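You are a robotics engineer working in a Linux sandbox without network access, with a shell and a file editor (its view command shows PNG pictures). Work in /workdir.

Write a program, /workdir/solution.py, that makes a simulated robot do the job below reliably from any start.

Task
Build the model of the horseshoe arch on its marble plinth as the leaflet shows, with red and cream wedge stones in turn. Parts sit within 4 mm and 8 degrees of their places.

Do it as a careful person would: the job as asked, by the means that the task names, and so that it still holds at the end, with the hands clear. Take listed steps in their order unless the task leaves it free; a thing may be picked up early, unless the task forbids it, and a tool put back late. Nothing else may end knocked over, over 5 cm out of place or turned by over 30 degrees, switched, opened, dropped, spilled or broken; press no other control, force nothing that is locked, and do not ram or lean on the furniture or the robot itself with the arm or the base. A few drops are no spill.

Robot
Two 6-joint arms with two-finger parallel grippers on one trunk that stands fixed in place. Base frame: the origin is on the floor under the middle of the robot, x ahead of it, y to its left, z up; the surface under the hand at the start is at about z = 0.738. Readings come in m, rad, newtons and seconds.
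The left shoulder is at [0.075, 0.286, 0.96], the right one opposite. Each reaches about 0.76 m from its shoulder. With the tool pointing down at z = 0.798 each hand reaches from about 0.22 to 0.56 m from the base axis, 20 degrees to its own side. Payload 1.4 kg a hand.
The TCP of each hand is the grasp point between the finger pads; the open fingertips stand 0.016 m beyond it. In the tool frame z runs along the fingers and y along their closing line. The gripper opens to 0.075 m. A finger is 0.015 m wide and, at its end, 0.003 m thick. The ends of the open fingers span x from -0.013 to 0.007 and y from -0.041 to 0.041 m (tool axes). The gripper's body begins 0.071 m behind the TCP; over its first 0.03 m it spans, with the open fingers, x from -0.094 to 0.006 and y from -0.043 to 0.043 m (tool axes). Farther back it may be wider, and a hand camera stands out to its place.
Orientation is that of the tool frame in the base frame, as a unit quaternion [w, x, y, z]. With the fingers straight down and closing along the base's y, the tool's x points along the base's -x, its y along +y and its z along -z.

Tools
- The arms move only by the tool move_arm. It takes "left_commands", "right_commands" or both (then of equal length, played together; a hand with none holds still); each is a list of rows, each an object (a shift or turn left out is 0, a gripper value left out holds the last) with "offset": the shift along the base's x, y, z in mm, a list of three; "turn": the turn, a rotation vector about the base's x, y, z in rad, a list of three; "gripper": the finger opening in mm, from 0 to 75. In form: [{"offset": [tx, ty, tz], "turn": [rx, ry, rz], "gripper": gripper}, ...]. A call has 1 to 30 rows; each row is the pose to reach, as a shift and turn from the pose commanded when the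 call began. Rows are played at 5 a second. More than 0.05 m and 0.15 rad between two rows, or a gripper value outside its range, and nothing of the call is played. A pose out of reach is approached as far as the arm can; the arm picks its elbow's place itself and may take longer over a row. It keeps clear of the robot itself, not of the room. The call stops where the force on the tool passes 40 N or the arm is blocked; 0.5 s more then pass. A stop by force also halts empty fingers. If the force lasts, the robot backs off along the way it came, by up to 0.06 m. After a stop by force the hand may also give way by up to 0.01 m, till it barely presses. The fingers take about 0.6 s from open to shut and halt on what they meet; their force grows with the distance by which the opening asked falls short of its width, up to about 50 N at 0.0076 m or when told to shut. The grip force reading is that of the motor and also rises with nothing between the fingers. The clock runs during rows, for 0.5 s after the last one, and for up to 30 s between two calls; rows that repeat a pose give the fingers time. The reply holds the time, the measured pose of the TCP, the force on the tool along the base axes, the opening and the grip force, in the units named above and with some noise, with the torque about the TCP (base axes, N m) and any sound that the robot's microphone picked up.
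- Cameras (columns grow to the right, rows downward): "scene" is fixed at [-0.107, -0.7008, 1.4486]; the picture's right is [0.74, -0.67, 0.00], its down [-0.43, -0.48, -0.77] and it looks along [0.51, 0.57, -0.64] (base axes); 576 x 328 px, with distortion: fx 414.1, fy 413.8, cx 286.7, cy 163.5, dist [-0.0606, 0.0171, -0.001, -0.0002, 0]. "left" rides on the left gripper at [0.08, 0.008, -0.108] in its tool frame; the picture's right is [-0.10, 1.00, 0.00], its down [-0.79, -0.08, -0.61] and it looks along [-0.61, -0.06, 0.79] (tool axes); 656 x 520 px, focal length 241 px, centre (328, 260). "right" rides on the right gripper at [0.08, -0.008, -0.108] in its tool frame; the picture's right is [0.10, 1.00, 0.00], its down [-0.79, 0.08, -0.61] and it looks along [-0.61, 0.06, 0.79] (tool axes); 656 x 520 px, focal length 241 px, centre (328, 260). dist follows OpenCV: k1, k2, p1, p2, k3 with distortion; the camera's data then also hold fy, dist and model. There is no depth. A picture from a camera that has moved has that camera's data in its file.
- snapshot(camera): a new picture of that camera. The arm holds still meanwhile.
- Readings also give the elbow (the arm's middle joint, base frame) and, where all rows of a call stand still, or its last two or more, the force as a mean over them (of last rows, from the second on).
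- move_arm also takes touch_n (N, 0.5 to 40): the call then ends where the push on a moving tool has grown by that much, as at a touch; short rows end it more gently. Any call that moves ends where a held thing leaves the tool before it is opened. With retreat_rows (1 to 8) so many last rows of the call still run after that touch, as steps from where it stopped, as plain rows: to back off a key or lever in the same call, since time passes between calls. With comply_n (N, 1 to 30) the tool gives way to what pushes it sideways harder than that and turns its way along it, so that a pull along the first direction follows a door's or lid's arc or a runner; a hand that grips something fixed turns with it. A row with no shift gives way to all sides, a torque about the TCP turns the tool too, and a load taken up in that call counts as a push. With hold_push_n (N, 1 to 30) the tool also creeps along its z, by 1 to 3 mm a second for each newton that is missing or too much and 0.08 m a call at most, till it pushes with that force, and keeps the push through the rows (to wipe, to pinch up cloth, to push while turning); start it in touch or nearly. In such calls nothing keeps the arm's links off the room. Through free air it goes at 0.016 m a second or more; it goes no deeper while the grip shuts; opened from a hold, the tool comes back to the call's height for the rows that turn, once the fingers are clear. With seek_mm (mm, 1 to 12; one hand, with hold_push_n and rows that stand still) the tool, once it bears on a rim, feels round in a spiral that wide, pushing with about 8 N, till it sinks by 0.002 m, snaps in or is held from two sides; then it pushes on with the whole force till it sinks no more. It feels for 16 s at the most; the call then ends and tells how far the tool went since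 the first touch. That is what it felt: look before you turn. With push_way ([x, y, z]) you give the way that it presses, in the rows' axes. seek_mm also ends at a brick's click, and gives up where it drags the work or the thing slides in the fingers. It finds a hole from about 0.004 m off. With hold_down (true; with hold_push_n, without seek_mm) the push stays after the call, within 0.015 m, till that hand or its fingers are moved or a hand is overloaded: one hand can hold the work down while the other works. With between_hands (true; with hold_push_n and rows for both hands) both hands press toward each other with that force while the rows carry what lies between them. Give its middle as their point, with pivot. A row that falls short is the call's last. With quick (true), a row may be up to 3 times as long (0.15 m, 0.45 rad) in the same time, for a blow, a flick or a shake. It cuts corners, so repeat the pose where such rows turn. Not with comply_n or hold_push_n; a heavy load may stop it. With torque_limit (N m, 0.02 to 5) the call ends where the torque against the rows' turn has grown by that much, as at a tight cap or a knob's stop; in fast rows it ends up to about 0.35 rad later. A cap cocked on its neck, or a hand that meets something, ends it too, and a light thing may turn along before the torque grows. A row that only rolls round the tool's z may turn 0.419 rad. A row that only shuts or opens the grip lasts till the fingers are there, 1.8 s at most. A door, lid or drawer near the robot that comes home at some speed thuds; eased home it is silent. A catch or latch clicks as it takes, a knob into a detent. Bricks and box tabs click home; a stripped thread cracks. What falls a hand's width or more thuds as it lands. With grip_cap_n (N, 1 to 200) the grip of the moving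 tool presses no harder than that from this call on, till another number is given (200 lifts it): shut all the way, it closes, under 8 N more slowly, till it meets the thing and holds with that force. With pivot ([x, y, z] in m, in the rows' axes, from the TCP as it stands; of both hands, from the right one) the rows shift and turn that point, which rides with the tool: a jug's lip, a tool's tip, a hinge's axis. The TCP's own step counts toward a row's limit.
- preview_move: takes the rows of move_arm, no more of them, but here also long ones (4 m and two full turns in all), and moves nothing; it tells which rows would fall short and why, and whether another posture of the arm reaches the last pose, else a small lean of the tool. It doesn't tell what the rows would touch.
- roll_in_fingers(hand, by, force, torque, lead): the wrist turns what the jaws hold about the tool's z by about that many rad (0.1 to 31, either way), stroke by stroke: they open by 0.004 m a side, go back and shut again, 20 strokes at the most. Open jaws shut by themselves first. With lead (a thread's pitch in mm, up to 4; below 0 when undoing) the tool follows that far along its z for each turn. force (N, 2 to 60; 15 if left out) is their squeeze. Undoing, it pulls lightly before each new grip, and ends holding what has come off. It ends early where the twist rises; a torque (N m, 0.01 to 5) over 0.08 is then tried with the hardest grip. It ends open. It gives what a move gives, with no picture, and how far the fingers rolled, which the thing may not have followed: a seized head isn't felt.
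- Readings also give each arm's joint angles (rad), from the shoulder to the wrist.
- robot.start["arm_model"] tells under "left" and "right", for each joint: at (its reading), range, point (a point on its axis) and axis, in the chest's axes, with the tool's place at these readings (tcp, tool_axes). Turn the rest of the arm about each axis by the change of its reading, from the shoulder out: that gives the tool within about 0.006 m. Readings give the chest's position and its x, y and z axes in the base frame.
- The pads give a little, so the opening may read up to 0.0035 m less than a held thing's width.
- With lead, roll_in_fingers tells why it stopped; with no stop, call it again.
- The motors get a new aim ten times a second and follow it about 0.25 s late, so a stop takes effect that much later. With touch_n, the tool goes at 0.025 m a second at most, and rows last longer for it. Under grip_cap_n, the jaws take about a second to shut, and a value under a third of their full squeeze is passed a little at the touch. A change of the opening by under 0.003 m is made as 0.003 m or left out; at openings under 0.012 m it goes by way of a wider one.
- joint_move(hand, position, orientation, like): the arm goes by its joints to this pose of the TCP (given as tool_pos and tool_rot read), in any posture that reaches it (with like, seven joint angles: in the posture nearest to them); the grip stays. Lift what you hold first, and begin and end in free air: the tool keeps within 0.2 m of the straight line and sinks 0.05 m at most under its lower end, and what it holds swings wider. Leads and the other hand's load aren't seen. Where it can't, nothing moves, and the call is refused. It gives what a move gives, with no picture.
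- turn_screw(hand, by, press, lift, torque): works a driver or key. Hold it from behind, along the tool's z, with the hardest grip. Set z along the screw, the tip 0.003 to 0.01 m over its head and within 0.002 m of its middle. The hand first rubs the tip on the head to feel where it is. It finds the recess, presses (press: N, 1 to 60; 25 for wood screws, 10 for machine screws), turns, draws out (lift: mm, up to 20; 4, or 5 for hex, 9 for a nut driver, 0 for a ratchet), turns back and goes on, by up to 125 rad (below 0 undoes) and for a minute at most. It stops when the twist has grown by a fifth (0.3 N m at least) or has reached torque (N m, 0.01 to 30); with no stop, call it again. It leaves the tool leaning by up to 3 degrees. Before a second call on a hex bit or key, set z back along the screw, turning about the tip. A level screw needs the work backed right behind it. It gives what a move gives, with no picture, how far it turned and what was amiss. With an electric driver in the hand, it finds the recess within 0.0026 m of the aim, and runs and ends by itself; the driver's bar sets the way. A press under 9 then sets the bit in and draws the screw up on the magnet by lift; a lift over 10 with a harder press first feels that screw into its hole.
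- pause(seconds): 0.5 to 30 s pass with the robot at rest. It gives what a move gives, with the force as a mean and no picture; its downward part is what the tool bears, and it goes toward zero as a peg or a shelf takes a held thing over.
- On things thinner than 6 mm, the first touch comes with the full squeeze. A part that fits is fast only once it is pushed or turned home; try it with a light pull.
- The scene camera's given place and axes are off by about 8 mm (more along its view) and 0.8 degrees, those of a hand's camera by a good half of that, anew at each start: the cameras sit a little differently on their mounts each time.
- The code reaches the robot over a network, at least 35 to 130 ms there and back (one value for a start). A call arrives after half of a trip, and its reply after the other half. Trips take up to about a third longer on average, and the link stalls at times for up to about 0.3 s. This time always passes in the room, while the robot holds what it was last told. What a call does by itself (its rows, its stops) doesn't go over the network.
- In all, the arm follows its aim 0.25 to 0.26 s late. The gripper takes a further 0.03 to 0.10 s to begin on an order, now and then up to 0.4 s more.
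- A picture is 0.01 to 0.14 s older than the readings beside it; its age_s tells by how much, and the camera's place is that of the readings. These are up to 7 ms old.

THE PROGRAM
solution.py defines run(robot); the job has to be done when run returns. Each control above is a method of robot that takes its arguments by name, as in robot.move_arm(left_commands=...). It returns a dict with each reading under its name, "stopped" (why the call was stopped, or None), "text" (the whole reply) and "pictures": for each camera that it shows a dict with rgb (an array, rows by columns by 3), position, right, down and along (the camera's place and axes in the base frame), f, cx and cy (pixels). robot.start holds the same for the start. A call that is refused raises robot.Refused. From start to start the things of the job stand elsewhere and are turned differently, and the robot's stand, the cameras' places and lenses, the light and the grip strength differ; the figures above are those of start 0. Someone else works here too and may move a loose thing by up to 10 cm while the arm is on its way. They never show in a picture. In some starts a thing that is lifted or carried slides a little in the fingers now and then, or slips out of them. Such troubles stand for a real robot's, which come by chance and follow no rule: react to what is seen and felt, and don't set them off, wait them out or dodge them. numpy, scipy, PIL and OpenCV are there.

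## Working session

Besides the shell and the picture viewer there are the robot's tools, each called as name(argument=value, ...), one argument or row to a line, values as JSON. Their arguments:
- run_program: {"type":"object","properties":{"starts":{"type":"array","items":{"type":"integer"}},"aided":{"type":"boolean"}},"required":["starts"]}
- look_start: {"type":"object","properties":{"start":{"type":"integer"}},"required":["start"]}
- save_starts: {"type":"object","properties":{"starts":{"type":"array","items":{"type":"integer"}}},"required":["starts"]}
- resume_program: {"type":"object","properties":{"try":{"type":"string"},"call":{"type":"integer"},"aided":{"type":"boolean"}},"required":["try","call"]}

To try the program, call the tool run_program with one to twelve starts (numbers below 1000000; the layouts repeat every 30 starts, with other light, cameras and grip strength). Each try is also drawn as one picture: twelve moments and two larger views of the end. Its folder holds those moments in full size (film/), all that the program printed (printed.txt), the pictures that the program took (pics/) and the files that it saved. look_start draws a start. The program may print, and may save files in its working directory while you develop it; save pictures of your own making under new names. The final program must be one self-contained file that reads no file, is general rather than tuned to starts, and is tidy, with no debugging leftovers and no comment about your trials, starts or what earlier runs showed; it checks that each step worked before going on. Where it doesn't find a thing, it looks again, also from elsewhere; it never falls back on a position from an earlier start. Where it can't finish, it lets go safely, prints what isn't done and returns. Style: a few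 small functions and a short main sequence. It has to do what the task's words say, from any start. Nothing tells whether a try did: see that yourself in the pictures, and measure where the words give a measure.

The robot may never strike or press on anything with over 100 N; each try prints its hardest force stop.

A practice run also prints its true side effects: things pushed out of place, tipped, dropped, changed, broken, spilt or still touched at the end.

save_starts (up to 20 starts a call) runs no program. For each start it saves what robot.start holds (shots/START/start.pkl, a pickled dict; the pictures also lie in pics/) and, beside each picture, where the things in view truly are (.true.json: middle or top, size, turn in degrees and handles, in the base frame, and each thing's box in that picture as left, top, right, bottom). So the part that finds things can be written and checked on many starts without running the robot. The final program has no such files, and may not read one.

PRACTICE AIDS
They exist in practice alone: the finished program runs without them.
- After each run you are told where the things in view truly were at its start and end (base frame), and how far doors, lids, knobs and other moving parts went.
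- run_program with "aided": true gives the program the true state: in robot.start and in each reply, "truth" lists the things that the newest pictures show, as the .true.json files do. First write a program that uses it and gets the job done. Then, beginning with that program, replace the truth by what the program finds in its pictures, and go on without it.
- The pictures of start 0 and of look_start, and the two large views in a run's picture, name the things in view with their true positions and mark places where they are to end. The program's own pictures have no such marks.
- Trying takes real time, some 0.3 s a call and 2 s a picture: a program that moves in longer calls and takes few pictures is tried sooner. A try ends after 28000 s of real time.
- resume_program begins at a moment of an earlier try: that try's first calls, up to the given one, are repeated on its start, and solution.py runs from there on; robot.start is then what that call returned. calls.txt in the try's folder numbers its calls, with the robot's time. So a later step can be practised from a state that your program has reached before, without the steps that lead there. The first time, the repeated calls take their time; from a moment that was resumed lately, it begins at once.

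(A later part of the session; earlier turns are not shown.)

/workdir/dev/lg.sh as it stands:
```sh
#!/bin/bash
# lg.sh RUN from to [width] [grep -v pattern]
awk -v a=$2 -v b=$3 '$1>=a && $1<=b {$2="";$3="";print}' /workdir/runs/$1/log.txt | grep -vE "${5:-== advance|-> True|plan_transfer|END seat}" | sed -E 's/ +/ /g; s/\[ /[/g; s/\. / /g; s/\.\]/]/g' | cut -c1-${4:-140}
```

```bash
cd /workdir/dev; cat src/40_finding.py
```

```text
# ---------------------------------------------------------------- finding things

GOOD_MATCH, FAIR_MATCH = 0.57, 0.42
FACES = {PLINTH: (PLINTH_TOP * MM * Z / 2, 0 * Y), LEAFLET: ((-0.0217, 0, 0.1353), -np.pi / 3 * Y)}
ON_TABLE, LEANING = np.array([(1, 1, 0, 0, 0, 20), (1, 1, 0.7, 20, 20, 20)])  # doubts, in mm and mrad


def rim(kind, T, gap):
    """Points just inside and just outside the large face of the plinth or the leaflet."""
    plane = pose(*FACES[kind])
    a = np.arange(28) * 2 * np.pi / 28
    square = np.c_[np.cos(a), np.sin(a), 0 * a]
    square /= np.abs(square).max(1, keepdims=True)
    half = np.abs(apply(inv(plane), kind.shape.points)).max(0)
    return [apply(T @ plane, square * (half + step)) for step in (-gap, gap)]


def has_colour(view, redness, kind, T):
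    """Whether a part's colour fits a map of redness, in which covered pixels are NaN."""
    inside = apply(T, 0.6 * kind.shape.skin[::4] + 0.4 * kind.shape.middle)
    redness = sample(redness, view.project(inside[None]), outside=np.nan)
    agrees = redness > 0.46 if kind.colour == "red" else redness < 0.38
    return agrees.sum() > 0.4 * np.isfinite(redness).sum()


def without_spots(values):
    """A map of the table's colour, from one that also shows parts and gaps."""
    disc = cv2.getStructuringElement(cv2.MORPH_ELLIPSE, (19, 19))
    return cv2.morphologyEx(cv2.morphologyEx(np.nan_to_num(values), cv2.MORPH_CLOSE, disc), cv2.MORPH_OPEN, disc)


class Finder:
    """Looks in one picture for things that stand on the table and are not known yet."""

    def __init__(self, view, known):
        self.view, self.blinds, self.redness = view, [], view.redness.copy()
        sizes = np.array([norm(view.slopes[0] * c + view.slopes[1] * s, axis=2)
                          for c, s in np.float32(spins(Z, 8, np.pi)[:, :2, 0])])
        sizes = (sizes - np.roll(sizes, 4, 0)).clip(min=0) ** 2
        self.edges = np.array([[cv2.dilate(size / (size + 25), np.ones((width, width))) for size in sizes]
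                               for width in (3, 7)])  # for small and for large outlines
        for shape, T in view.arm.blinds() + [(thing.kind.shape, thing.pose()) for thing in known]:
            self.cover(shape, T)

    def cover(self, shape, T):
        """Takes what a known shape hides out of the search."""
        self.blinds.append((shape, inv(T)))
        covered = np.zeros(self.redness.shape, np.uint8)
        for piece in shape.pieces:
            corners = np.int32(self.view.project(apply(T, piece)).clip(-9999, 9999))
            cv2.fillConvexPoly(covered, cv2.convexHull(corners), 1)
        covered = cv2.dilate(covered, np.ones((5, 5))) > 0
        self.redness[covered], self.edges[..., covered] = np.nan, 0.3

    def redness_at(self, points):
        return sample(self.redness, self.view.project(points), outside=np.nan)

    def refine(self, kind, T, sigma, stages):
        """Fits a pose to the edges; gives the match, the pose and the share that is in sight."""
        middle = apply(T, kind.shape.middle)
        blinds = [(shape, back) for shape, back in self.blinds if shape.hides(
            apply(back, self.view.eye), apply(back, middle[None]), kind.shape.radius)[0]]
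        twists = np.eye(6)
        twists[:3, 3:] = np.cross(middle, np.eye(3)).T
        for reaches in stages:
            pixels, normals, flow, share = self.view.outline(kind.shape, T, blinds, 140)
            if len(pixels) < 20:
                return 0, T, 0
            z, _, support = self.view.fit(pixels, normals, flow @ twists * sigma * 1e-3, 0.3, np.zeros(6), reaches)
            shift, turn = (z * sigma * 1e-3).reshape(2, 3)
            T = pose(middle + shift, turn) @ pose(-middle) @ T
        return match(normals, support) / kind.clearness, T, share

    def large_thing(self, kind, poses, shifts, sigma):
        """The best fit of the plinth or the leaflet among the shifted poses, or None."""
        guesses = []
        for T in poses:
            inner, outer = (self.redness_at(p + shifts[:, None]) for p in rim(kind, T, 16 * MM))
            contrast = np.tanh((outer - inner).clip(min=0) / 0.2) * np.clip((0.45 - inner) / 0.15, 0, 1)
            scores = np.nan_to_num(contrast, nan=0.3).mean(1)
            guesses += [(scores[i], moved(T, shifts[i])) for i in np.argsort(-scores)[:2]]
        guesses.sort(key=lambda guess: -guess[0])
        fits = [self.refine(kind, T, sigma, [(8, 6, 4), (4, 3, 2), (2, 1, 1)]) for _, T in guesses[:10]]
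        fits = [fit for fit in fits if fit[0] > GOOD_MATCH and fit[2] > (0.6 if kind is PLINTH else 0.4)]
        return max(fits, key=lambda fit: fit[0])[1] if fits else None

    def blobs(self, cells):
        """Colours and places of the spots that differ from the table; cells is a 2-D grid."""
        redness = np.where(self.view.within_range(cells), self.redness_at(cells), np.float32("nan"))
        warmth = np.where(np.isnan(redness), redness, sample(self.view.warmth, self.view.project(cells)))
        table = without_spots(redness)
        spots = {"teal": redness < -0.17,
                 "pale": (redness < table - 0.07) & (redness < 0.36) & (table > 0.15),
                 "red": ((redness > table + 0.06) | (warmth > without_spots(warmth) + 0.15)) & (redness > 0.48)}
        for colour, spot in spots.items():
            depth = cv2.GaussianBlur(cv2.distanceTransform(np.uint8(spot), cv2.DIST_L2, 5), (0, 0), 1)
            peaks = (depth > 1.2) & (depth == cv2.dilate(depth, np.ones((7, 7))))
            for i in np.argsort(-depth[peaks])[:20]:
                yield colour, cells[peaks][i]

    def slide(self, kind, T, edges):
        """Slides a pose over the table to where most edges agree with it."""
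        pixels, normals, flow, _ = self.view.outline(kind.shape, T, [], 60)
        if len(pixels) < 20:
            return 0, T
        reach = max(0.03, kind.shape.radius * 0.9)
        shifts = grid(span(reach, reach / 10), span(reach, reach / 10), [0])
        u, v = np.rint(pixels[..., None] + flow[..., :3] @ shifts.T).astype(int).transpose(1, 0, 2)
        way = np.rint(np.arctan2(normals[:, 1], normals[:, 0]) * 8 / np.pi).astype(int)[:, None] % 8
        scores = edges.take(np.ravel_multi_index((way, v, u), edges.shape, "clip")).mean(0)
        return scores.max(), moved(T, shifts[scores.argmax()])

    def looks_like(self, kind, T):
        """Whether the colour fits, and whether a cream stone's top is bright and has no bore."""
        if kind is CREAM and kind.lies_flat(T):
            height = T[2, 3] - apply(T, kind.shape.corners)[:, 2].min()
            top = grid(span(7 * MM, MM), span(7 * MM, MM), [height]) + T[:3, 3]
            light = sample(self.view.light, self.view.project(top[None]))
            if light.min() < 0.6 * max(np.median(light), 1):
                return False
        return has_colour(self.view, self.redness, kind, T)

    def fits(self, kind, rest, place):
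        """Fits of a part that lies in this way near the place, as (match, kind, pose, share in sight)."""
        ray = place - self.view.eye
        middle = place + ray * (apply(rest, kind.shape.middle)[2] - place[2]) / ray[2]
        large = int(kind.shape.radius * self.view.f / norm(ray) > 30)
        headings = spins(Z, 1 if kind.round and abs(rest[2, 2]) > 0.9 else 24)
        guesses = [self.slide(kind, T, self.edges[large]) for T in pose(middle * (1, 1, 0)) @ headings @ rest]
        for score, T in sorted(guesses, key=lambda guess: -guess[0])[:8]:
            if score > 0.36:
                score, T, share = self.refine(kind, T, 8 * ON_TABLE, [(8, 6, 4)] * large + [(3, 2, 2), (1.5, 1, 1)])
                if self.looks_like(kind, T):
                    yield score * share ** 0.3 * (1 if rest is kind.rests[0] else 0.92), kind, T, share

    def part(self, place, lyings, may_lean):
        """The best fit of the kinds in their resting poses; a fair fit gives the place for a second round."""
        fits = [(0, None, None, 0)]
        for _ in range(2):
            fits += [fit for kind, rest in lyings for fit in self.fits(kind, rest, place)]
            fits.sort(key=lambda fit: -fit[0])
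            score, kind, T, _ = fits[0]
            if score < FAIR_MATCH:
                break
            place = apply(T, kind.shape.middle)
        for _, kind, T, _ in fits[:16] if may_lean and score < 0.75 else ():
            if kind:
                score, T, share = self.refine(kind, T, 8 * LEANING, [(3, 2, 2), (2, 1.5), (1.5, 1, 1)])
                fits += [(0.82 * score * share ** 0.3, kind, T, share)] * bool(self.looks_like(kind, T))
        return max(fits, key=lambda fit: fit[0])


class World:
    """The things on the table, kept up to date by every picture."""

    def __init__(self):
        self.belief = Belief()
        self.plinth = self.leaflet = self.cells = None
        self.parts, self.expected = [], dict(STOCK)
        self.ground, self.reserved = [], []  # where the table is known to be, and is to be kept free
        self.lost_at = []
        self.upset = False  # whether parts may lie otherwise than they were laid out

    def things(self):
        return [thing for thing in (self.plinth, self.leaflet) if thing] + self.parts

    def standing(self, but=None):
        return [thing for thing in self.things() if thing.parent in (None, self.plinth) and thing is not but]

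    def loose(self, kind=None):
        return [part for part in self.parts if not part.parent and kind in (None, part.kind)]

    def missing(self):
        return [kind for kind, count in self.expected.items()
                if sum(part.kind is kind and part.confirmed() for part in self.parts) < count]

    def inside(self, points, wider=0):
        """How far the points lie within the piece of table over which the things were laid out, made wider at its ends."""
        ground = np.array(self.ground) + wider * np.array([(0, 0), (0.35, 1), (0.35, -1)])[:, None]
        sides = ConvexHull(ground.reshape(-1, 2)).equations
        return -(points[:, :2] @ sides[:, :2].T + sides[:, 2]).max(1)

    def model_shows(self):
        """Whether the last picture, on the whole, bore out the plinth and what is built on it."""
        return sum(thing.share * (thing.match - FAIR_MATCH) for thing in self.things()
                   if self.plinth in (thing, thing.parent) and thing.match is not None) >= 0

    def forget(self, part):
        if part.confirmed():
            self.lost_at.append(np.r_[part.middle()[:2], TABLE + 0.025])
        self.parts.remove(part)
        self.belief.release(part.slot)

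    def lose(self, parts, why):
        for part in parts:
            if part in self.parts:
                self.forget(part)
        self.upset = True
        raise Setback(f"the {parts[0].kind.name} {why}")

    def note_drag(self, x, shift):
        """Notes that the plinth was moved by the shift at the point x of its long axis."""
        point, pivot = apply(self.plinth.pose(), np.outer((x, x - np.sign(x) * np.hypot(x, 0.13)), X))
        axis = unit(point + shift - pivot) * np.sign(x)
        self.plinth.attach(None, facing(point + shift - x * axis, axis), 4 * ON_TABLE)

    def hidden(self, point, eye):
        before = point + 0.025 * unit(eye - point)
        return any(thing.kind.shape.hides(apply(back, eye), apply(back, [before]), 0)[0]
                   for thing in self.standing() if norm(thing.middle() - point) > 0.07
                   for back in [inv(thing.pose())])

    def outlines(self, view, things, root):
        """For each thing in sight: pixels, normals, flow for the whitened errors, and weights."""
        view.refresh()
        shapes = [(thing, thing.kind.shape, inv(thing.pose())) for thing in self.things()]
        hand = [(shape, inv(T)) for shape, T in view.arm.blinds()]
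        camera, outlines = view.arm.camera.motion(), {}
        for thing in things:
            blinds = hand + [(shape, back) for other, shape, back in shapes if other is not thing]
            large = thing.kind.shape.radius > 0.06
            pixels, normals, flow, thing.share = view.outline(
                thing.kind.shape, thing.pose(), [] if thing.kind is OPEN_HAND else blinds, 220 if large else 90)
            if len(pixels) >= 15:
                weights = np.full(len(pixels), 0.08 if thing.kind is LEAFLET else 0.25)
                outlines[thing] = pixels, normals, flow @ ((thing.motion() - camera) @ root), weights
        return outlines

    def align(self, view, things):
        """Fits the things to the picture together, and learns from those that match."""
        before, root = self.belief.mean.copy(), self.belief.root()
        z = information = None
        for thing in things:
            thing.match = None
        for reaches in ((3, 2, 1.5, 1), (1, 1)):
            outlines = self.outlines(view, things, root)
            if outlines and z is None:
                z = view.search(*map(np.concatenate, zip(*outlines.values())))
                self.belief.mean = before + root @ z
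                outlines = self.outlines(view, things, root) if z.any() else outlines
            if not outlines:
                self.belief.mean = before
                return view.refresh()
            pixels, normals, flow, weights = map(np.concatenate, zip(*outlines.values()))
            z, information, support = view.fit(pixels - flow @ z, normals, flow, weights, z, reaches)
            self.belief.mean = before + root @ z
            for thing, (_, normals, _, _) in outlines.items():
                thing.match = match(normals, support[:len(normals)]) / thing.kind.clearness
                support = support[len(normals):]
            things = [thing for thing in outlines if thing.match > FAIR_MATCH]
            if view.arm.rough() and np.average([thing.match for thing in outlines],
                                               weights=[len(o[0]) for o in outlines.values()]) < 0.52:
                things = []
        self.belief.cov = root @ np.linalg.solve(information, root.T)
        view.refresh()
        for thing in things:
            if thing.match > GOOD_MATCH and thing.share > 0.5:
                thing.seen_from.append(view.eye)

    def realign(self, view, thing, *doubts):
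        """Fits a thing where it is believed to be or, if enough of it shows to fit clearly better, with a doubt."""
        before, fits = (self.belief.mean, self.belief.cov), []
        shares = (0.5 if thing.parent is view.arm else 0.25, 0.45, 1)
        for doubt, handicap, share in zip((0, *doubts), (0, 0.15, 0.25), shares):
            self.belief.mean, self.belief.cov = (array.copy() for array in before)
            self.belief.loosen(thing.slot, doubt)
            self.align(view, [thing])
            fits.append((max(thing.match or 0, FAIR_MATCH) - handicap, thing.match, self.belief.mean, self.belief.cov))
            if fits[-1][0] > 0.8 or thing.share < share:
                break
        _, thing.match, self.belief.mean, self.belief.cov = max(fits, key=lambda fit: fit[0])
        view.refresh()

    def find_plinth(self, view):
        """Finds the plinth at first, or again after it was moved; its x points to the robot's right."""
        centre, reach = (self.plinth.middle(), (0.13, 0.13)) if self.plinth else ((0.52, 0), (0.22, 0.62))
        poses = pose((*centre[:2], TABLE), -np.pi * Z) @ spins(Z, 30, np.pi)
        shifts = grid(span(reach[0], 0.012), span(reach[1], 0.012), [0])
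        rough = view.arm.rough()
        sigma = 20 * ON_TABLE + rough * np.array([0, 0, 15, 50, 50, 0])
        others = [thing for thing in self.things() if self.plinth not in (thing, thing.parent)]
        T = Finder(view, [] if rough else others).large_thing(PLINTH, poses, shifts, sigma)
        if T is None or self.plinth and rough:
            return
        if self.plinth and T[:3, 0] @ self.plinth.pose()[:3, 0] < 0:
            T = T @ PLINTH.likes[1]
        ray = T[:3, 3] - view.eye
        level = pose(view.eye + ray * (TABLE - view.eye[2]) / ray[2], np.arctan2(T[1, 0], T[0, 0]) * Z)
        if self.plinth:
            self.plinth.attach(None, level, 3 * ON_TABLE)
        else:
            self.plinth = Thing(self.belief, PLINTH, level, (40, 40, 0, 0, 0, 100))
            ahead, across = span(0.4, 0.004), span(0.76, 0.004)
            self.cells = level[:3, 3] + grid(ahead, across, [0.014]).reshape(len(ahead), -1, 3)
        self.align(view, [self.plinth])

    def find_leaflet(self, view):
        """Finds the leaflet, which stands somewhere behind the plinth."""
        behind = self.plinth.pose() @ pose(0.27 * Y, np.pi / 2 * Z)
        poses = behind @ pose(turn=np.outer(span(0.6, 0.06), Z))
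        shifts = grid(span(0.18, 0.012), span(0.36, 0.012), [0]) @ behind[:3, :3].T
        T = Finder(view, self.things()).large_thing(LEAFLET, poses, shifts, np.array([20, 20, 1, 4, 4, 100]))
        if T is not None:
            level = pose((*T[:2, 3], TABLE), np.arctan2(T[1, 0], T[0, 0]) * Z)
            self.leaflet = self.leaflet or Thing(self.belief, LEAFLET, level, 0)
            self.leaflet.attach(None, level, (5, 5, 0.5, 2, 2, 20))
            self.align(view, [self.leaflet])

    def find_parts(self, view, doubted):
        """Tells anew what the doubted parts are, and adds the parts that were not known."""
        finder = Finder(view, [thing for thing in self.things() if thing not in doubted])
        blobs = list(finder.blobs(self.cells))
        for part in doubted:
            if all(norm((place - part.middle())[:2]) > part.kind.shape.radius for _, place in blobs) \
                    or not part.confirmed():
                if part.match < FAIR_MATCH:
                    self.forget(part)
        for colour, place in blobs:
            self.identify(finder, place, [(kind, rest) for kind in STOCK if kind.colour == colour
                                          for rest in (kind.rests if self.upset else kind.rests[:1])])

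    def find_strays(self, view):
        """Looks for lost parts where the table is not their background: on the plinth and at the leaflet's foot."""
        finder = Finder(view, self.parts)
        for thing, x, y, floor in ((self.plinth, span(0.1, 0.05), (-0.022, 0.022), PLINTH_TOP * MM),
                                   (self.leaflet, [-0.115], span(0.2, 0.05), 0)):
            places = apply(thing.pose(), grid(x, y, [floor + 0.014]))
            for place in places[view.within_range(places, 0.8)]:
                self.identify(finder, place, [(kind, moved(rest, floor * Z))
                                              for kind in self.missing() for rest in kind.rests])

    def find_in_groove(self, view, seat):
        """Looks for a lost stone that has tumbled into the panel's groove at its seat."""
        finder, home = Finder(view, self.parts), self.plinth.pose() @ seat.local
        fits = [finder.refine(seat.kind, home @ pose((x, 0, z), turn * Y), 4 * LEANING, [(4, 3, 2), (2, 1, 1)])
                for x, z, turn in grid(span(7 * MM, 7 * MM), span(7 * MM, 7 * MM), np.arange(0.4, 6, 0.3))]
        score, T, share = max(fits, key=lambda fit: fit[0])
        if score > 0.65 and share > 0.5 and finder.looks_like(seat.kind, T):
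            ray = T[:3, 3] - view.eye
            T = moved(T, ray * ((home - T)[:3, 3] @ home[:3, 1]) / (ray @ home[:3, 1]))
            self.align(view, [self.enter(seat.kind, T, score)])

    def identify(self, finder, place, lyings):
        """Adds the part that lies at the place in one of these ways, if there is one."""
        if np.isfinite(finder.redness_at(place[None, None])) and len(self.belief.free) > 1:
            score, kind, T, share = finder.part(place, lyings, self.upset)
            if score > GOOD_MATCH and share > 0.7:
                part = self.enter(kind, T, score)
                part.judged_from = norm(place - finder.view.eye)
                self.align(finder.view, [part])
                finder.cover(part.kind.shape, part.pose())

    def enter(self, kind, T, score):
        """Notes a part that was found, unless what was thought to be there fits as well."""
        there = [old for old in self.loose() if norm((old.middle() - apply(T, kind.shape.middle))[:2]) < 0.022]
        for old in there:
            if (old.match or 0) > score - 0.03:
                return old
            if old.kind is kind and kind.lies_flat(T) and kind.lies_flat(old.pose()) and kind.near(old.pose(), T, 1, 0.15):
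                old.attach(None, moved(old.pose(), (T - old.pose())[:3, 3]), 3 * ON_TABLE)
                return old
        part = Thing(self.belief, kind, T, 6 * (ON_TABLE if kind.lies_flat(T) else LEANING))
        for old in there:
            part.seen_from += old.seen_from
            self.forget(old)
        self.parts.append(part)
        return part

    def observe(self, arm, picture):
        """Brings everything that stands on the table up to date with a new picture."""
        arm.note_picture(picture)
        view = View(picture, arm)
        if arm.width > OPEN - 0.5 * MM and len(arm.outline.seen_from) < 6:
            self.align(view, [arm.outline])
        for thing in self.standing():
            self.belief.loosen(thing.slot, 0.06 * thing.seat.doubts[0] if thing.seat else (0.05, 0.05, 0, 0, 0, 0.4))
        self.align(view, self.standing())
        near = self.plinth and view.within_range(self.plinth.pose()[:3, 3]) and not stretch(arm.q)
        if near and self.plinth.amiss() and not arm.rough():
            self.realign(view, self.plinth, 5 * ON_TABLE)
        if not self.plinth or near and self.plinth.share > 0.25 and (self.plinth.match or 0) < 0.5:
            self.find_plinth(view)
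        if not self.plinth or arm.rough():
            return view
        if not self.leaflet or self.leaflet.amiss():
            self.find_leaflet(view)
        doubted = [part for part in self.loose()
                   if part.match is not None and part.share > 0.8 and view.within_range(part.middle(), 0.85)
                   and (part.match < FAIR_MATCH or norm(part.middle() - view.eye) < 0.65 * part.judged_from)]
        if self.upset and self.leaflet and self.missing():
            self.find_strays(view)
            doubted = [part for part in doubted if part in self.parts]
        if doubted or self.missing():
            self.find_parts(view, doubted)
        return view
```

```bash
cd /workdir/dev; export OMP_NUM_THREADS=1; cat m2.py | head -30; ls ../runs/076_start335/ov | head -5; python m2.py 076_start335:30 076_start335:31 076_start335:32 076_start335:36; cat st.py; ls ../runs/076_start335/state | head -30
```

```text
"""m2.py RUN:pic[:x,y,w,h] ... -> tmp/m.png (overlays, each 520 wide)"""
import sys,cv2,numpy as np
ims=[]
for a in sys.argv[1:]:
    p=a.split(':'); x,y,w,h=map(int,(p[2] if len(p)>2 else '128,30,400,320').split(','))
    im=cv2.imread(f'/workdir/runs/{p[0]}/ov/{int(p[1]):03d}.jpg')[2*y:2*(y+h),2*x:2*(x+w)]
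    im=cv2.resize(im,(520,416),interpolation=cv2.INTER_AREA); cv2.putText(im,a,(3,14),0,.5,(255,255,0)); ims.append(im)
c=min(len(ims),3 if len(ims)!=4 else 2); ims+=[0*ims[0]]*(-len(ims)%c)
cv2.imwrite('/workdir/tmp/m.png',np.vstack([np.hstack(ims[i:i+c]) for i in range(0,len(ims),c)]))
001.jpg
002.jpg
003.jpg
004.jpg
005.jpg
"""load a checkpoint: from st import *; b=state(run,n)"""
from ctl import *
import sol,hooks,glob,json,time
G=vars(sol)
def state(run,n=None):
    if n is None: n=max(int(f.split('/')[-1][:-4]) for f in glob.glob(f'/workdir/runs/{run}/state/*.pkl'))
    b=hooks.load(G,f'/workdir/runs/{run}/state/{n}.pkl')
    for a in b.arms: a.__dict__.setdefault('failures',[])
    return b
def pictures(run):
    st,L=replies(run); out={}; w={h:st[h+'_width'] for h in SIDES}
    files=[f for f in sorted(glob.glob(f'/workdir/runs/{run}/pics/*.png'),key=lambda f:int(f.split('/')[-1].split('_')[0])) if not f.split('/')[-1].startswith('000')]
    files=files[-sum(l[1]=='snapshot' for l in L):]
    for n,name,kw,r in L:
        if name=='snapshot':
            h=kw['camera']; out[len(out)+1]=(h,r['pictures'][h],files[len(out)],w[h])
        else: w={h:r[h+'_width'] for h in SIDES}
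    return out
def see(b,P,i,out=None):
    h,p,f,w=P[i]; p=dict(p,rgb=cv2.imread(f)[...,::-1]); arm=b.arms[h=='right']; arm.width=w
    v=b.world.observe(arm,p)
    if out: cv2.imwrite('/workdir/tmp/m.png',hooks.overlay(G,b.world,v,p['rgb']))
    return v
def calls(run):
    """call number of each picture"""
    return {i+1:l[0] for i,l in enumerate(l for l in replies(run)[1] if l[1]=='snapshot')}
def checkpoints(run): return sorted(int(f.split('/')[-1][:-4]) for f in glob.glob(f'/workdir/runs/{run}/state/*.pkl'))
np.set_printoptions(precision=1,suppress=True,linewidth=200)
def show(st,ch):
    for i,c in enumerate(ch):
        for s in (st[i].again,st[i+1]):
            arm,g,w=s.hold(c); T=s.pose@g
            print('   ',arm.hand[0],(s.pose[:3,3]*1e3).round(),'down',-s.pose[2,:3],'gap %.1f'%(s.shifts[-1,2]*1e3),'tilt %.0f'%np.degrees(np.arccos(-T[2,2])),'w%.0f'%(w*1e3),'grip',apply(g,PINCH)*1e3,'cost %.1f'%s.costs.min(2).ravel()[c])
def loose(w):
    for p in w.loose(): print('  ',p.kind.name,(p.middle()*1e3).round(),'down',-p.pose()[2,:3],p.confirmed())
0.pkl
117.pkl
129.pkl
141.pkl
153.pkl
165.pkl
177.pkl
189.pkl
201.pkl
213.pkl
225.pkl
237.pkl
249.pkl
261.pkl
273.pkl
285.pkl
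297.pkl
```

View /workdir/tmp/m.png

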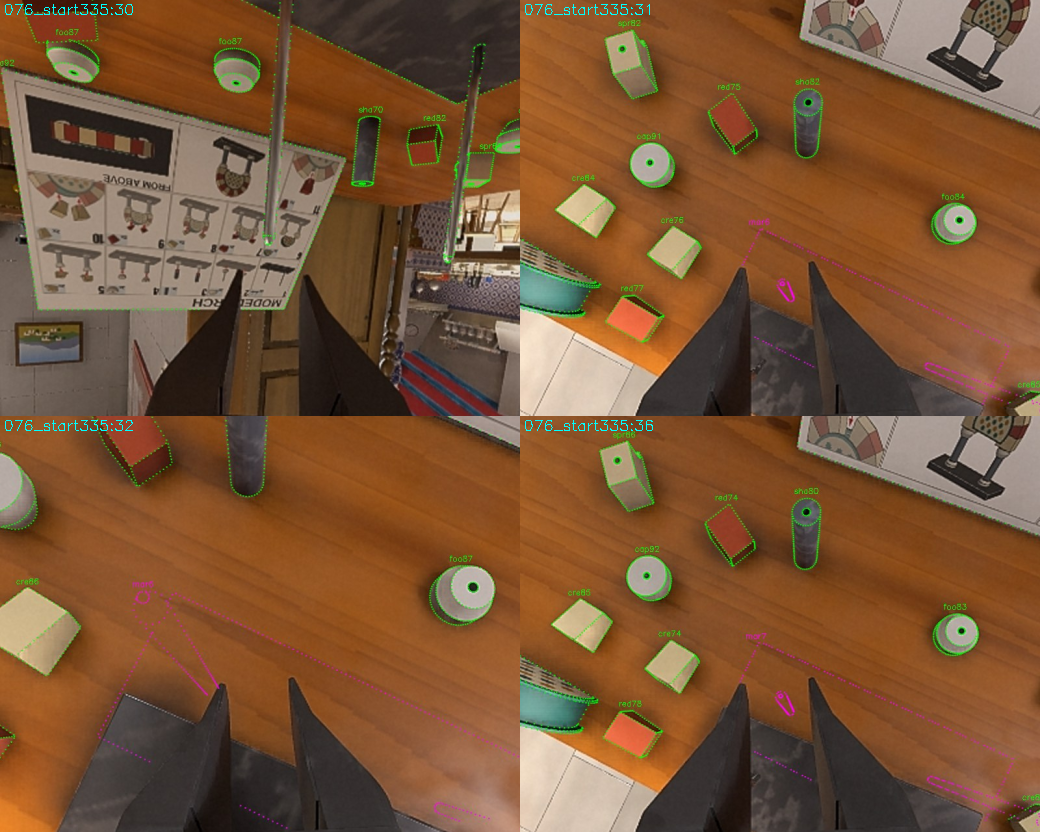

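```bash
cd /workdir/dev; grep -n "SETBACK" ../runs/076_start322/log.txt | awk '{$2="";$3="";print}' | cut -c1-140; ./lg.sh 076_start322 500 640 200 | head -90
```

```text
120:   49 !! SETBACK the hand does not get to its place
135:   53 !! SETBACK the column capital had to be shoved
174:   74 !! SETBACK the column foot had to be shoved
194:   85 !! SETBACK the column foot had to be shoved
303:   126 !! SETBACK a pose was out of reach
416:   151 !! SETBACK the springer block slid in the fingers
424:   152 !! SETBACK the springer block slid in the fingers
443:   155 !! SETBACK the springer block did not go in
460:   157 !! SETBACK the springer block did not go in
489:   160 !! SETBACK the springer block did not go in
505:   162 !! SETBACK the springer block did not go in
522:   164 !! SETBACK the springer block did not go in
539:   166 !! SETBACK the springer block did not go in
557:   167 !! SETBACK the springer block did not go in
574:   169 !! SETBACK the springer block did not go in
591:   171 !! SETBACK the springer block did not go in
615:   174 !! SETBACK the springer block did not go in
632:   176 !! SETBACK the springer block did not go in
648:   178 !! SETBACK the springer block did not go in
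666:   180 !! SETBACK the springer block did not go in
683:   182 !! SETBACK the springer block did not go in
701:   184 !! SETBACK the springer block did not go in
501 pic139 l off [2 -1.5 7.5] [-11 -13 -1] w41.2 n18 mar 0.67/0.5 cap 0.37/0.9 sha 0.78/0.9 LOW springer[746 -381] capital[484 63] load [-0.2 0.1 -0.4 0.5 -4.1 1.1]
501 -> False
503 pic140 l off [0.6 0.2 -0.8] [-2 2 -3] w41.2 n18 mar 0.66/0.5 cap 0.43/0.9 sha 0.74/0.9 LOW springer[746 -381] load [0.1 0.1 -0.6 -0.1 -1.8 0.8]
503 advance_to left [0 0 44] [0 0 1000] 0.0035
505 pic141 l off [0.5 0.7 2.2] [-5 -0 -4] w41.2 n18 mar 0.67/0.5 cap 0.37/0.9 sha 0.76/0.9 LOW springer[746 -381] capital[482 65] load [0.1 0.1 -0.6 -0.1 -1.8 0.8]
505 advance_to left [0 0 1] [0 0 1000] 0.004
509 pic142 l off [-0.1 0.3 0.7] [0 -2 -3] w41.2 n18 mar 0.56/0.6 cap 0.37/0.9 sha 0.80/0.8 LOW springer[746 -381] capital[482 65] load [0.1 0.1 -0.6 -0.1 -1.8 0.8]
514 pic143 l off [-0.6 0.9 -3.7] [5 4 -1] w55.3 n18 mar 0.64/0.5 cap 0.70/1.0 sha 0.62/0.6 LOW springer[746 -381]
514 inspect []
514 arch
514 -> [[St(springer [741 -381 738]) St(springer [487 -79 870])] [619]]
514 pick St(springer [741 -381 738]) 619 right tilt 54 grip [1 0 20] w30 cost 2.5 q [-7 71 55 -3 84 -7]
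517 pic144 r off [-1.7 0.2 3.1] [-0 -4 -5] w44.2 n18 spr 0.65/1.0 red 0.84/0.7
520 pic145 r off [0.9 2.3 -0.2] [1 0 3] w44.2 n18 spr 0.42/1.0 red 0.69/0.9 LOW springer[746 -381]
522 pic146 r off [-1.3 1.3 -2.9] [-0 8 -2] w44.2 n18 spr 0.40/1.0 red 0.71/1.0 LOW springer[746 -381]
525 pic147 r off [-2 1.3 -7.4] [2 11 1] w29.9 n18 spr 0.47/1.0 red 0.77/0.8 load [-0 -0.2 -0.7 -2.7 -9.2 6.7]
525 -> [[St(springer [741 -380 773]) St(springer [487 -79 870])] [1201]]
525 place St(springer [487 -79 870]) 1201 right tilt 53 grip [2.3 -0.2 17.7] w30 cost 3.5 q [15 36 83 43 39 -72]
527 pic148 r off [1.4 -0.1 -1.4] [-5 4 -6] w29.9 n18 mar 0.61/0.3 spr 0.86/0.7 cap 0.64/1.0 load [-3.3 -0.2 0.7 -0.9 256.6 -11.5]
527 !! SETBACK the springer block slid in the fingers
527 PRINT Setback: the springer block slid in the fingers
527 -> [[St(springer [488 -88 915]) St(springer [487 -80 870])] [1201]]
527 place St(springer [487 -80 870]) 1201 right tilt 68 grip [-1 -0.2 17.2] w30 cost 4.1 q [11 37 89 34 23 -73]
529 pic149 r off [1.7 1.8 4.6] [-2 -13 4] w29.9 n18 mar 0.75/0.3 spr 0.57/0.7 cap 0.62/1.0 load [-3.3 -0.2 1 2 230.4 -7.1]
531 pic150 r off [0.7 1.3 1.6] [1 -8 1] w29.9 n18 mar 0.66/0.3 spr 0.61/1.0 cap 0.56/1.0 load [-10.8 0.2 -6.1 3.3 240.4 -7.5]
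533 !! SETBACK the springer block slid in the fingers
533 PRINT Setback: the springer block slid in the fingers
533 inspect []
533 arch
533 -> [[St(springer [487 -85 904]) St(springer [486 -80 870])] [1201]]
533 place St(springer [486 -80 870]) 1201 right tilt 67 grip [-6.8 0.1 25.5] w30 cost 6.3 q [12 36 89 33 24 -71]
535 pic151 r off [1 -2.7 -4.4] [-1 4 -4] w29.9 n18 mar 0.67/0.3 spr 0.61/0.9 cap 0.66/0.9 load [-11 0.3 -6.2 3.1 244.5 -4.2]
537 pic152 r off [1 0.9 1.4] [3 -6 -1] w29.9 n18 mar 0.64/0.3 spr 0.56/0.9 cap 0.58/1.0 load [-11.1 0.3 -6.3 2.6 250.8 -4.5]
539 pic153 r off [-0.2 0.9 3 ] [1 -6 2] w29.9 n18 mar 0.66/0.3 spr 0.69/1.0 cap 0.57/1.0 load [-10.9 0.2 -5.7 5.3 214.9 -5.1]
541 pic154 r off [-0 0.3 0.6] [1 0 -2] w29.9 n18 mar 0.65/0.3 spr 0.62/0.9 cap 0.60/1.0 load [-11 0.2 -5.6 6.6 206.6 -6 ]
541 advance_to right [0 0 20] [0 0 1000] 0.0035
543 pic155 r off [-0.6 1.7 3.6] [7 -4 1] w29.9 n18 mar 0.85/0.3 spr 0.63/1.0 cap 0.59/1.0 load [-11 0.2 -5.6 6.4 206.4 -5.8]
545 pic156 r off [1.2 1.2 4.4] [6 -8 4] w29.9 n18 mar 0.83/0.3 spr 0.62/0.9 cap 0.62/1.0 load [-11 0.2 -5.6 5.8 206.1 -5.8]
545 advance_to right [0 0 1] [0 0 1000] 0.0025
547 pic157 r off [1.9 1.3 13.4] [22 -18 4] w29.9 n18 mar 0.68/0.3 spr 0.64/1.0 cap 0.61/1.0 load [-10.9 0.2 -5.6 5.4 205.8 -5.6]
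547 -> False
549 !! SETBACK the springer block did not go in
549 PRINT Setback: the springer block did not go in
549 inspect []
549 arch
549 -> [[St(springer [486 -80 915]) St(springer [486 -79 870])] [1201]]
549 place St(springer [486 -79 870]) 1201 right tilt 65 grip [-7.2 0.2 24.7] w30 cost 10.9 q [12 35 88 34 26 -71]
551 pic158 r off [0.4 -1.7 2 ] [10 2 -1] w29.9 n18 mar 0.80/0.3 spr 0.64/0.9 cap 0.61/1.0 load [-10.8 0.3 -5.6 5.3 208 -5.3]
553 pic159 r off [1 0.3 -0.6] [3 2 -3] w29.9 n18 mar 0.64/0.3 spr 0.63/1.0 cap 0.61/1.0 load [-10.8 0.3 -5.7 5 208.8 -4.8]
553 advance_to right [0 0 20] [0 0 1000] 0.0035
555 pic160 r off [0.9 0.4 4 ] [4 -8 -1] w29.9 n18 mar 0.85/0.3 spr 0.64/1.0 cap 0.60/1.0 load [-10.7 0.3 -5.4 2.3 201.9 -3.1]
557 pic161 r off [0.5 0.6 4.3] [7 -4 -0] w29.9 n18 mar 0.76/0.3 spr 0.62/0.9 cap 0.57/1.0 load [-10.8 0.3 -5.4 2.5 201.8 -2.7]
557 advance_to right [0 0 1] [0 0 1000] 0.0025
559 pic162 r off [2.2 0.6 13.4] [32 -20 2] w29.9 n18 mar 0.65/0.3 spr 0.66/1.0 cap 0.65/1.0 load [-10.7 0.3 -5.4 2.6 199.7 -2.2]
559 -> False
561 !! SETBACK the springer block did not go in
561 PRINT Setback: the springer block did not go in
561 inspect []
561 arch
561 -> [[St(springer [486 -80 915]) St(springer [486 -79 870])] [1201]]
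561 place St(springer [486 -79 870]) 1201 right tilt 65 grip [-7.1 0.3 24.3] w30 cost 17.4 q [12 35 88 34 26 -71]
563 pic163 r off [1 0.1 -0.2] [7 -6 -1] w29.9 n18 mar 0.66/0.3 spr 0.61/1.0 cap 0.61/1.0 load [-10.7 0.4 -5.4 2.7 199.8 -1.7]
565 pic164 r off [-0.2 0.9 1 ] [3 2 -1] w29.9 n18 mar 0.72/0.3 spr 0.61/1.0 cap 0.60/1.0 load [-10.7 0.4 -5.4 2.7 200.5 -1.3]
565 advance_to right [0 0 20] [0 0 1000] 0.0035
567 pic165 r off [0.2 1 3.6] [10 -2 1] w29.9 n18 mar 0.85/0.3 spr 0.63/1.0 cap 0.59/1.0 load [-10.7 0.4 -5.4 2.5 201.6 -0.9]
569 pic166 r off [1.5 1.4 4.5] [11 -7 2] w29.9 n18 mar 0.82/0.3 spr 0.68/0.9 cap 0.64/1.0 load [-10.6 0.4 -5.3 1.7 200.6 0.1]
571 pic167 r off [1.1 1.3 5.5] [13 -9 2] w29.9 n18 mar 0.81/0.3 spr 0.63/0.9 cap 0.62/1.0 load [-10.7 0.4 -5.4 1.8 200.1 0.7]
571 -> False
573 pic168 r off [0.8 1.1 1.8] [1 -7 1] w29.9 n18 mar 0.68/0.3 spr 0.62/1.0 cap 0.63/1.0 load [-10.6 0.4 -5.4 1.9 201.2 1.4]
575 pic169 r off [0.4 0.9 2.3] [-0 -1 -1] w29.9 n18 mar 0.67/0.3 spr 0.65/1.0 cap 0.64/1.0 load [-10.5 0.4 -5.3 0.2 200.5 2.8]
575 advance_to right [0 0 20] [0 0 1000] 0.0035
577 pic170 r off [-0.2 1 3.8] [5 -1 -0] w29.9 n18 mar 0.87/0.3 spr 0.61/1.0 cap 0.58/0.9 load [-10.6 0.5 -5.3 0.5 200.3 3.4]
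579 pic171 r off [1.6 1 4.5] [11 -11 1] w29.9 n18 mar 0.84/0.3 spr 0.63/0.9 cap 0.65/1.0 load [-10.6 0.5 -5.3 0.6 201.1 3.9]
581 pic172 r off [2.1 1.3 5.5] [12 -11 0] w29.9 n18 mar 0.80/0.3 spr 0.61/1.0 cap 0.57/1.0 load [-10.6 0.5 -5.3 0.8 201.5 4.2]
581 -> False
583 pic173 r off [-0.5 0.2 1.1] [3 0 1] w29.9 n18 mar 0.64/0.3 spr 0.62/1.0 cap 0.64/1.0 load [-10.5 0.5 -5.4 0.6 202.7 4.9]
583 advance_to right [1 0 20] [0 0 1000] 0.0035
585 pic174 r off [0.9 0.4 3.2] [4 -5 0] w29.9 n18 mar 0.80/0.3 spr 0.66/0.9 cap 0.61/1.0 load [-10.5 0.5 -5.3 -1 200.3 6.4]
585 advance_to right [0 0 1] [0 0 1000] 0.0025
587 pic175 r off [2.9 0.6 12.8] [23 -16 -0] w29.9 n18 mar 0.65/0.3 spr 0.59/1.0 cap 0.60/1.0 load [-10.4 0.5 -5.3 -0.8 200.2 7 ]
587 -> False
589 !! SETBACK the springer block did not go in
589 PRINT Setback: the springer block did not go in
589 inspect []
589 arch
589 -> [[St(springer [485 -78 914]) St(springer [486 -79 870])] [1201]]
589 place St(springer [486 -79 870]) 1201 right tilt 65 grip [-6.9 0.6 24.2] w30 cost 25.8 q [12 35 89 33 27 -70]
591 pic176 r off [-0.6 1 -2 ] [4 7 4] w29.9 n18 mar 0.61/0.3 spr 0.62/1.0 cap 0.65/1.0 load [-10.4 0.5 -5.3 -0.7 200.8 7.3]
593 pic177 r off [-0.9 0.5 -0.3] [-0 4 1] w29.9 n18 mar 0.61/0.3 spr 0.58/1.0 cap 0.63/1.0 load [-10.4 0.5 -5.3 -0.3 201.5 7.9]
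593 advance_to right [0 0 20] [0 0 1000] 0.0035
```

```bash
cd /workdir/dev; sed -n 1,135p src/30_belief.py
```

```text
# ---------------------------------------------------------------- what is known, and how well

class Belief:
    """One Gaussian over the errors of everything that is estimated, in slots of six."""

    def __init__(self, slots=56):
        self.mean, self.cov = np.zeros(6 * slots), np.zeros((6 * slots, 6 * slots))
        self.free = list(np.arange(6 * slots).reshape(-1, 6))

    def claim(self, sigma=0):
        slot = self.free.pop(0)
        self.reset(slot, sigma)
        return slot

    def release(self, slot):
        self.reset(slot, 0)
        self.free.append(slot)

    def reset(self, slot, sigma):
        self.mean[slot] = self.cov[slot] = self.cov[:, slot] = 0
        self.loosen(slot, sigma)

    def loosen(self, slot, sigma):
        """Adds doubt, given in mm and mrad."""
        self.cov[slot, slot] += (np.asarray(sigma) * 1e-3) ** 2

    def root(self):
        """A matrix that turns unit noise into errors with this covariance."""
        used = np.flatnonzero(self.cov.diagonal())
        values, vectors = np.linalg.eigh(self.cov[np.ix_(used, used)])
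        root = np.zeros((len(self.mean), len(used)))
        root[used] = vectors * np.sqrt(values.clip(min=0))
        return root


class Frame:
    """An estimated pose that rides on a parent; with no parent it stands in the world."""

    def __init__(self, belief, local, sigma, parent=None):
        self.belief, self.slot = belief, belief.claim()
        self.attach(parent, local, sigma)

    def attach(self, parent, local, sigma, hinge=None):
        """The errors count along and about the axes of the hinge, a pose in the parent's frame."""
        self.parent, self.hinge = parent, pose(local[:3, 3]) if hinge is None else hinge
        self.local = inv(self.hinge) @ local
        self.belief.reset(self.slot, sigma)

    def relative(self):
        return self.hinge @ pose(*self.belief.mean[self.slot].reshape(2, 3)) @ self.local

    def pose(self):
        return self.parent.pose() @ self.relative() if self.parent else self.relative()

    def motion(self):
        """The world twist (shift, turn) of this frame for each number in the belief."""
        hinge = self.parent.pose() @ self.hinge if self.parent else self.hinge
        J = self.parent.motion() if self.parent else np.zeros((6, len(self.belief.mean)))
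        J[:3, self.slot[:3]] = J[3:, self.slot[3:]] = hinge[:3, :3]
        J[:3, self.slot[3:]] = np.cross(hinge[:3, 3], hinge[:3, :3].T).T
        return J


class Thing(Frame):
    def __init__(self, belief, kind, local, sigma, parent=None):
        super().__init__(belief, local, sigma, parent)
        self.kind = kind
        self.seat, self.astray = None, False  # astray: found to be off its seat
        self.picks = self.pushes = 0
        self.match, self.share = None, 0  # how well and how much of it the last picture showed
        self.judged_from = np.inf  # the distance from which its kind was last told
        self.seen_from = []

    def middle(self):
        return apply(self.pose(), self.kind.shape.middle)

    def shows(self):
        return self.share > 0.3 and (self.match or 0) > GOOD_MATCH

    def amiss(self):
        faint = self.kind.round and isinstance(self.parent, ArmModel)  # the fingers hide its clearest edges
        return self.share > 0.5 and (self.match or 0) < FAIR_MATCH - 0.12 * faint

    def in_place(self):
        """Whether it is near enough to its seat; the depth, which pictures tell worst, counts least.

        A stone that a push can still set right is held to a stricter measure.
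        """
        shift = apply(self.relative() - self.seat.local, self.kind.shape.middle) * (1, 0.4, 0.9)
        angle = self.kind.offset(self.relative(), self.seat.local)[1]
        limit = (2.2, 2.8, 3.1)[self.pushes] if self.stands_out() else 2.9
        return norm(shift) < limit * MM and angle < (0.09 if self.kind is SPRINGER else 0.12)

    def stands_out(self):
        """Whether it is a low stone that a push toward the panel would bring nearer to its seat."""
        return self.seat.low and self.pushes < 3 and 1.5 * MM < (inv(self.seat.local) @ self.relative())[2, 3] < 0.012

    def confirmed(self):
        return bool(self.seat) or any(norm(eye - self.seen_from[0]) > 0.04 for eye in self.seen_from)


def camera_pose(picture):
    axes = np.column_stack([picture[axis] for axis in ("right", "down", "along")])
    return pose(picture["position"], Rotation.from_matrix(axes).as_rotvec())


def tool_pose(reply, hand):
    turn = Rotation.from_quat(np.roll(reply[hand + "_tool_rot"], -1))
    return pose(reply[hand + "_tool_pos"], turn.as_rotvec())


class ArmModel:
    """Where an arm and its camera truly are, given the readings."""

    def __init__(self, belief, hand, start):
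        self.belief, self.hand, self.side = belief, hand, SIDES[hand]
        self.socket = pose((0.06, 0.3 * self.side, 0.96))
        self.base = Frame(belief, self.socket, (4, 4, 10, 10, 10, 10))
        self.offsets, self.slack = belief.claim(25), belief.claim()
        self.mount = inv(tool_pose(start, hand)) @ camera_pose(start["pictures"][hand])
        self.camera = Frame(belief, self.mount, (3.5, 3.5, 3.5, 5, 5, 5), self)
        self.outline = Thing(belief, OPEN_HAND, np.eye(4), (0.1, 0.1, 0.1, 1, 1, 1), self)
        self.width = start[hand + "_width"]
        self.read(tool_pose(start, hand))
        self.pictured_at, self.cache = self.q, (None, None)

    def read(self, tool):
        self.q = solve_joints(self.side, inv(self.socket) @ tool)

    def note_picture(self, picture):
        """Takes the posture from a picture; the play and the small errors are new each time."""
        self.read(camera_pose(picture) @ inv(self.mount))
        self.belief.reset(self.slack, (2, 1, 1, 1.3, 1.3, 1.5))
        travel, strain = np.sqrt(norm(self.q - self.pictured_at)), abs(stretch(self.q) - stretch(self.pictured_at))
        self.belief.loosen(self.offsets, 0.4 * travel)
```

```bash
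cd /workdir/dev; export OMP_NUM_THREADS=1; R=076_start322; python m2.py $R:144:228,120,200,160 $R:146:208,130,240,192 $R:147:208,130,240,192 $R:148:208,130,240,192 $R:150:208,130,240,192 $R:157:208,130,240,192; grep -n "springer\[7" ../runs/$R/log.txt | wc -l;  grep -n "springer" ../runs/$R/log.txt | head -20 | cut -c1-220
```

```text
0
71:  76   154   27    pic28 l off [2.9 1.7 6.3] [-3. -8.  2.] w31.7 n18 mar 0.70/0.5 foo 0.85/0.5 foo 0.79/0.8 LOW springer[ 747. -381.] 
73:  91   183   27    pic30 l off [-2.   0.6 -5.3] [ 3.  8. -1.] w29.6 n18 mar 0.75/0.6 foo 0.82/1.0 foo 0.73/0.8 LOW springer[ 747. -381.] 
86: 128   263   32    pic37 l off [1.6 1.3 4.9] [-3. -6.  4.] w29.6 n18 mar 0.63/0.5 foo 0.85/1.0 foo 0.88/0.8 LOW springer[ 747. -381.] 
88: 144   293   33    pic39 l off [-0.3  0.5 -5. ] [ 5. 11. -0.] w29.8 n18 mar 0.68/0.6 foo 0.82/1.0 foo 0.82/1.0 LOW springer[ 747. -381.] 
178: 269   585   76   pic66 l off [ 2.8  2.  -6.4] [0. 5. 6.] w0.0 n18 mar 0.74/0.4 red 0.74/0.8 tym 0.96/0.3 LOW springer[ 747. -381.] 
198: 294   652   87   pic71 l off [ 3.9 -1.1 -7.2] [-4.  2. -1.] w0.0 n18 mar 0.74/0.7 red 0.51/0.6 foo 0.78/1.0 LOW springer[ 747. -381.] 
217: 310   702   99   pic77 l off [ 2.7 -0.1  2. ] [-2. -2.  7.] w37.6 n18 mar 0.70/0.8 foo 0.77/0.9 red 0.72/0.3 LOW springer[ 746. -381.] load [ 1.  -0.1  0.9 -4.1 -0.1 -0.6]
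218: 312   706   99   pic78 l off [-0.4 -0.3 -0.5] [-3.  1. -1.] w37.6 n18 mar 0.68/0.8 foo 0.76/0.9 red 0.68/0.5 LOW springer[ 746. -381.] load [ 1.  -0.1  0.9 -4.9  0.5 -0.8]
220: 314   710   99    pic79 l off [ 0.9 -0.9  3.4] [-7. -5.  1.] w37.6 n18 mar 0.70/0.8 foo 0.70/0.9 red 0.68/0.6 LOW springer[ 746. -381.] load [ 1.  -0.1  0.9 -5.5  0.  -1. ]
225: 326   731  100   pic81 l off [-1.5  0.6 -4. ] [ 4. 10. -2.] w51.6 n18 mar 0.69/0.8 foo 0.75/0.9 red 0.68/0.4 LOW springer[ 746. -381.] 
233: 331   743  102   pic83 l off [-0.7  0.9  1.7] [ 1. -3.  2.] w51.6 n18 foo 0.62/1.0 cre 0.78/1.0 LOW springer[ 746. -381.] 
234: 333   747  102   pic84 l off [-1.4  0.5  0.3] [ 2. -3.  0.] w51.6 n18 foo 0.63/1.0 cre 0.79/1.0 LOW springer[ 746. -381.] 
250: 358   791  107   pic92 l off [ 0.3 -0.3 -5.3] [8. 5. 1.] w51.6 n18 mar 0.70/0.3 foo 0.73/0.9 red 0.79/1.0 LOW springer[ 746. -381.] 
264: 368   817  113   pic96 l off [-0.   0.5 -3.1] [ 3. 10.  2.] w23.4 n18 mar 0.74/0.7 sha 0.79/0.8 foo 0.74/0.7 LOW springer[ 746. -381.] load [-0.4  0.1  0.9 -2.  -5.3  1.1]
265: 370   821  113   pic97 l off [-0.9  0.4  0.4] [-2. -0. -0.] w23.4 n18 mar 0.74/0.7 sha 0.80/0.8 foo 0.70/0.7 LOW springer[ 746. -381.] load [-0.5  0.1  0.9 -3.1 -7.6  1.5]
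267: 372   825  113    pic98 l off [-0.7  0.4  1.4] [-3. -1.  1.] w23.4 n18 mar 0.74/0.7 sha 0.85/0.8 foo 0.76/0.9 LOW springer[ 746. -381.] load [-0.7  0.   1.  -3.3 -9.9  1.9]
270: 381   840  114    pic99 l off [-0.3  0.5  0.6] [ 2. -0. -2.] w23.4 n18 mar 0.63/0.7 sha 0.79/0.7 foo 0.79/0.8 LOW springer[ 746. -381.] load [ -0.7   0.1   1.   -2.2 -10.    1.7]
272: 386   847  114   pic100 l off [-1.3  0.8 -2.4] [ 4.  4. -1.] w37.4 n18 mar 0.70/0.7 sha 0.58/0.9 foo 0.77/0.4 LOW springer[ 746. -381.] 
359: 466  1006  137     -> [springer[621. 353.]]
360: 466  1006  137    set_aside springer[621. 353.] 3 
```

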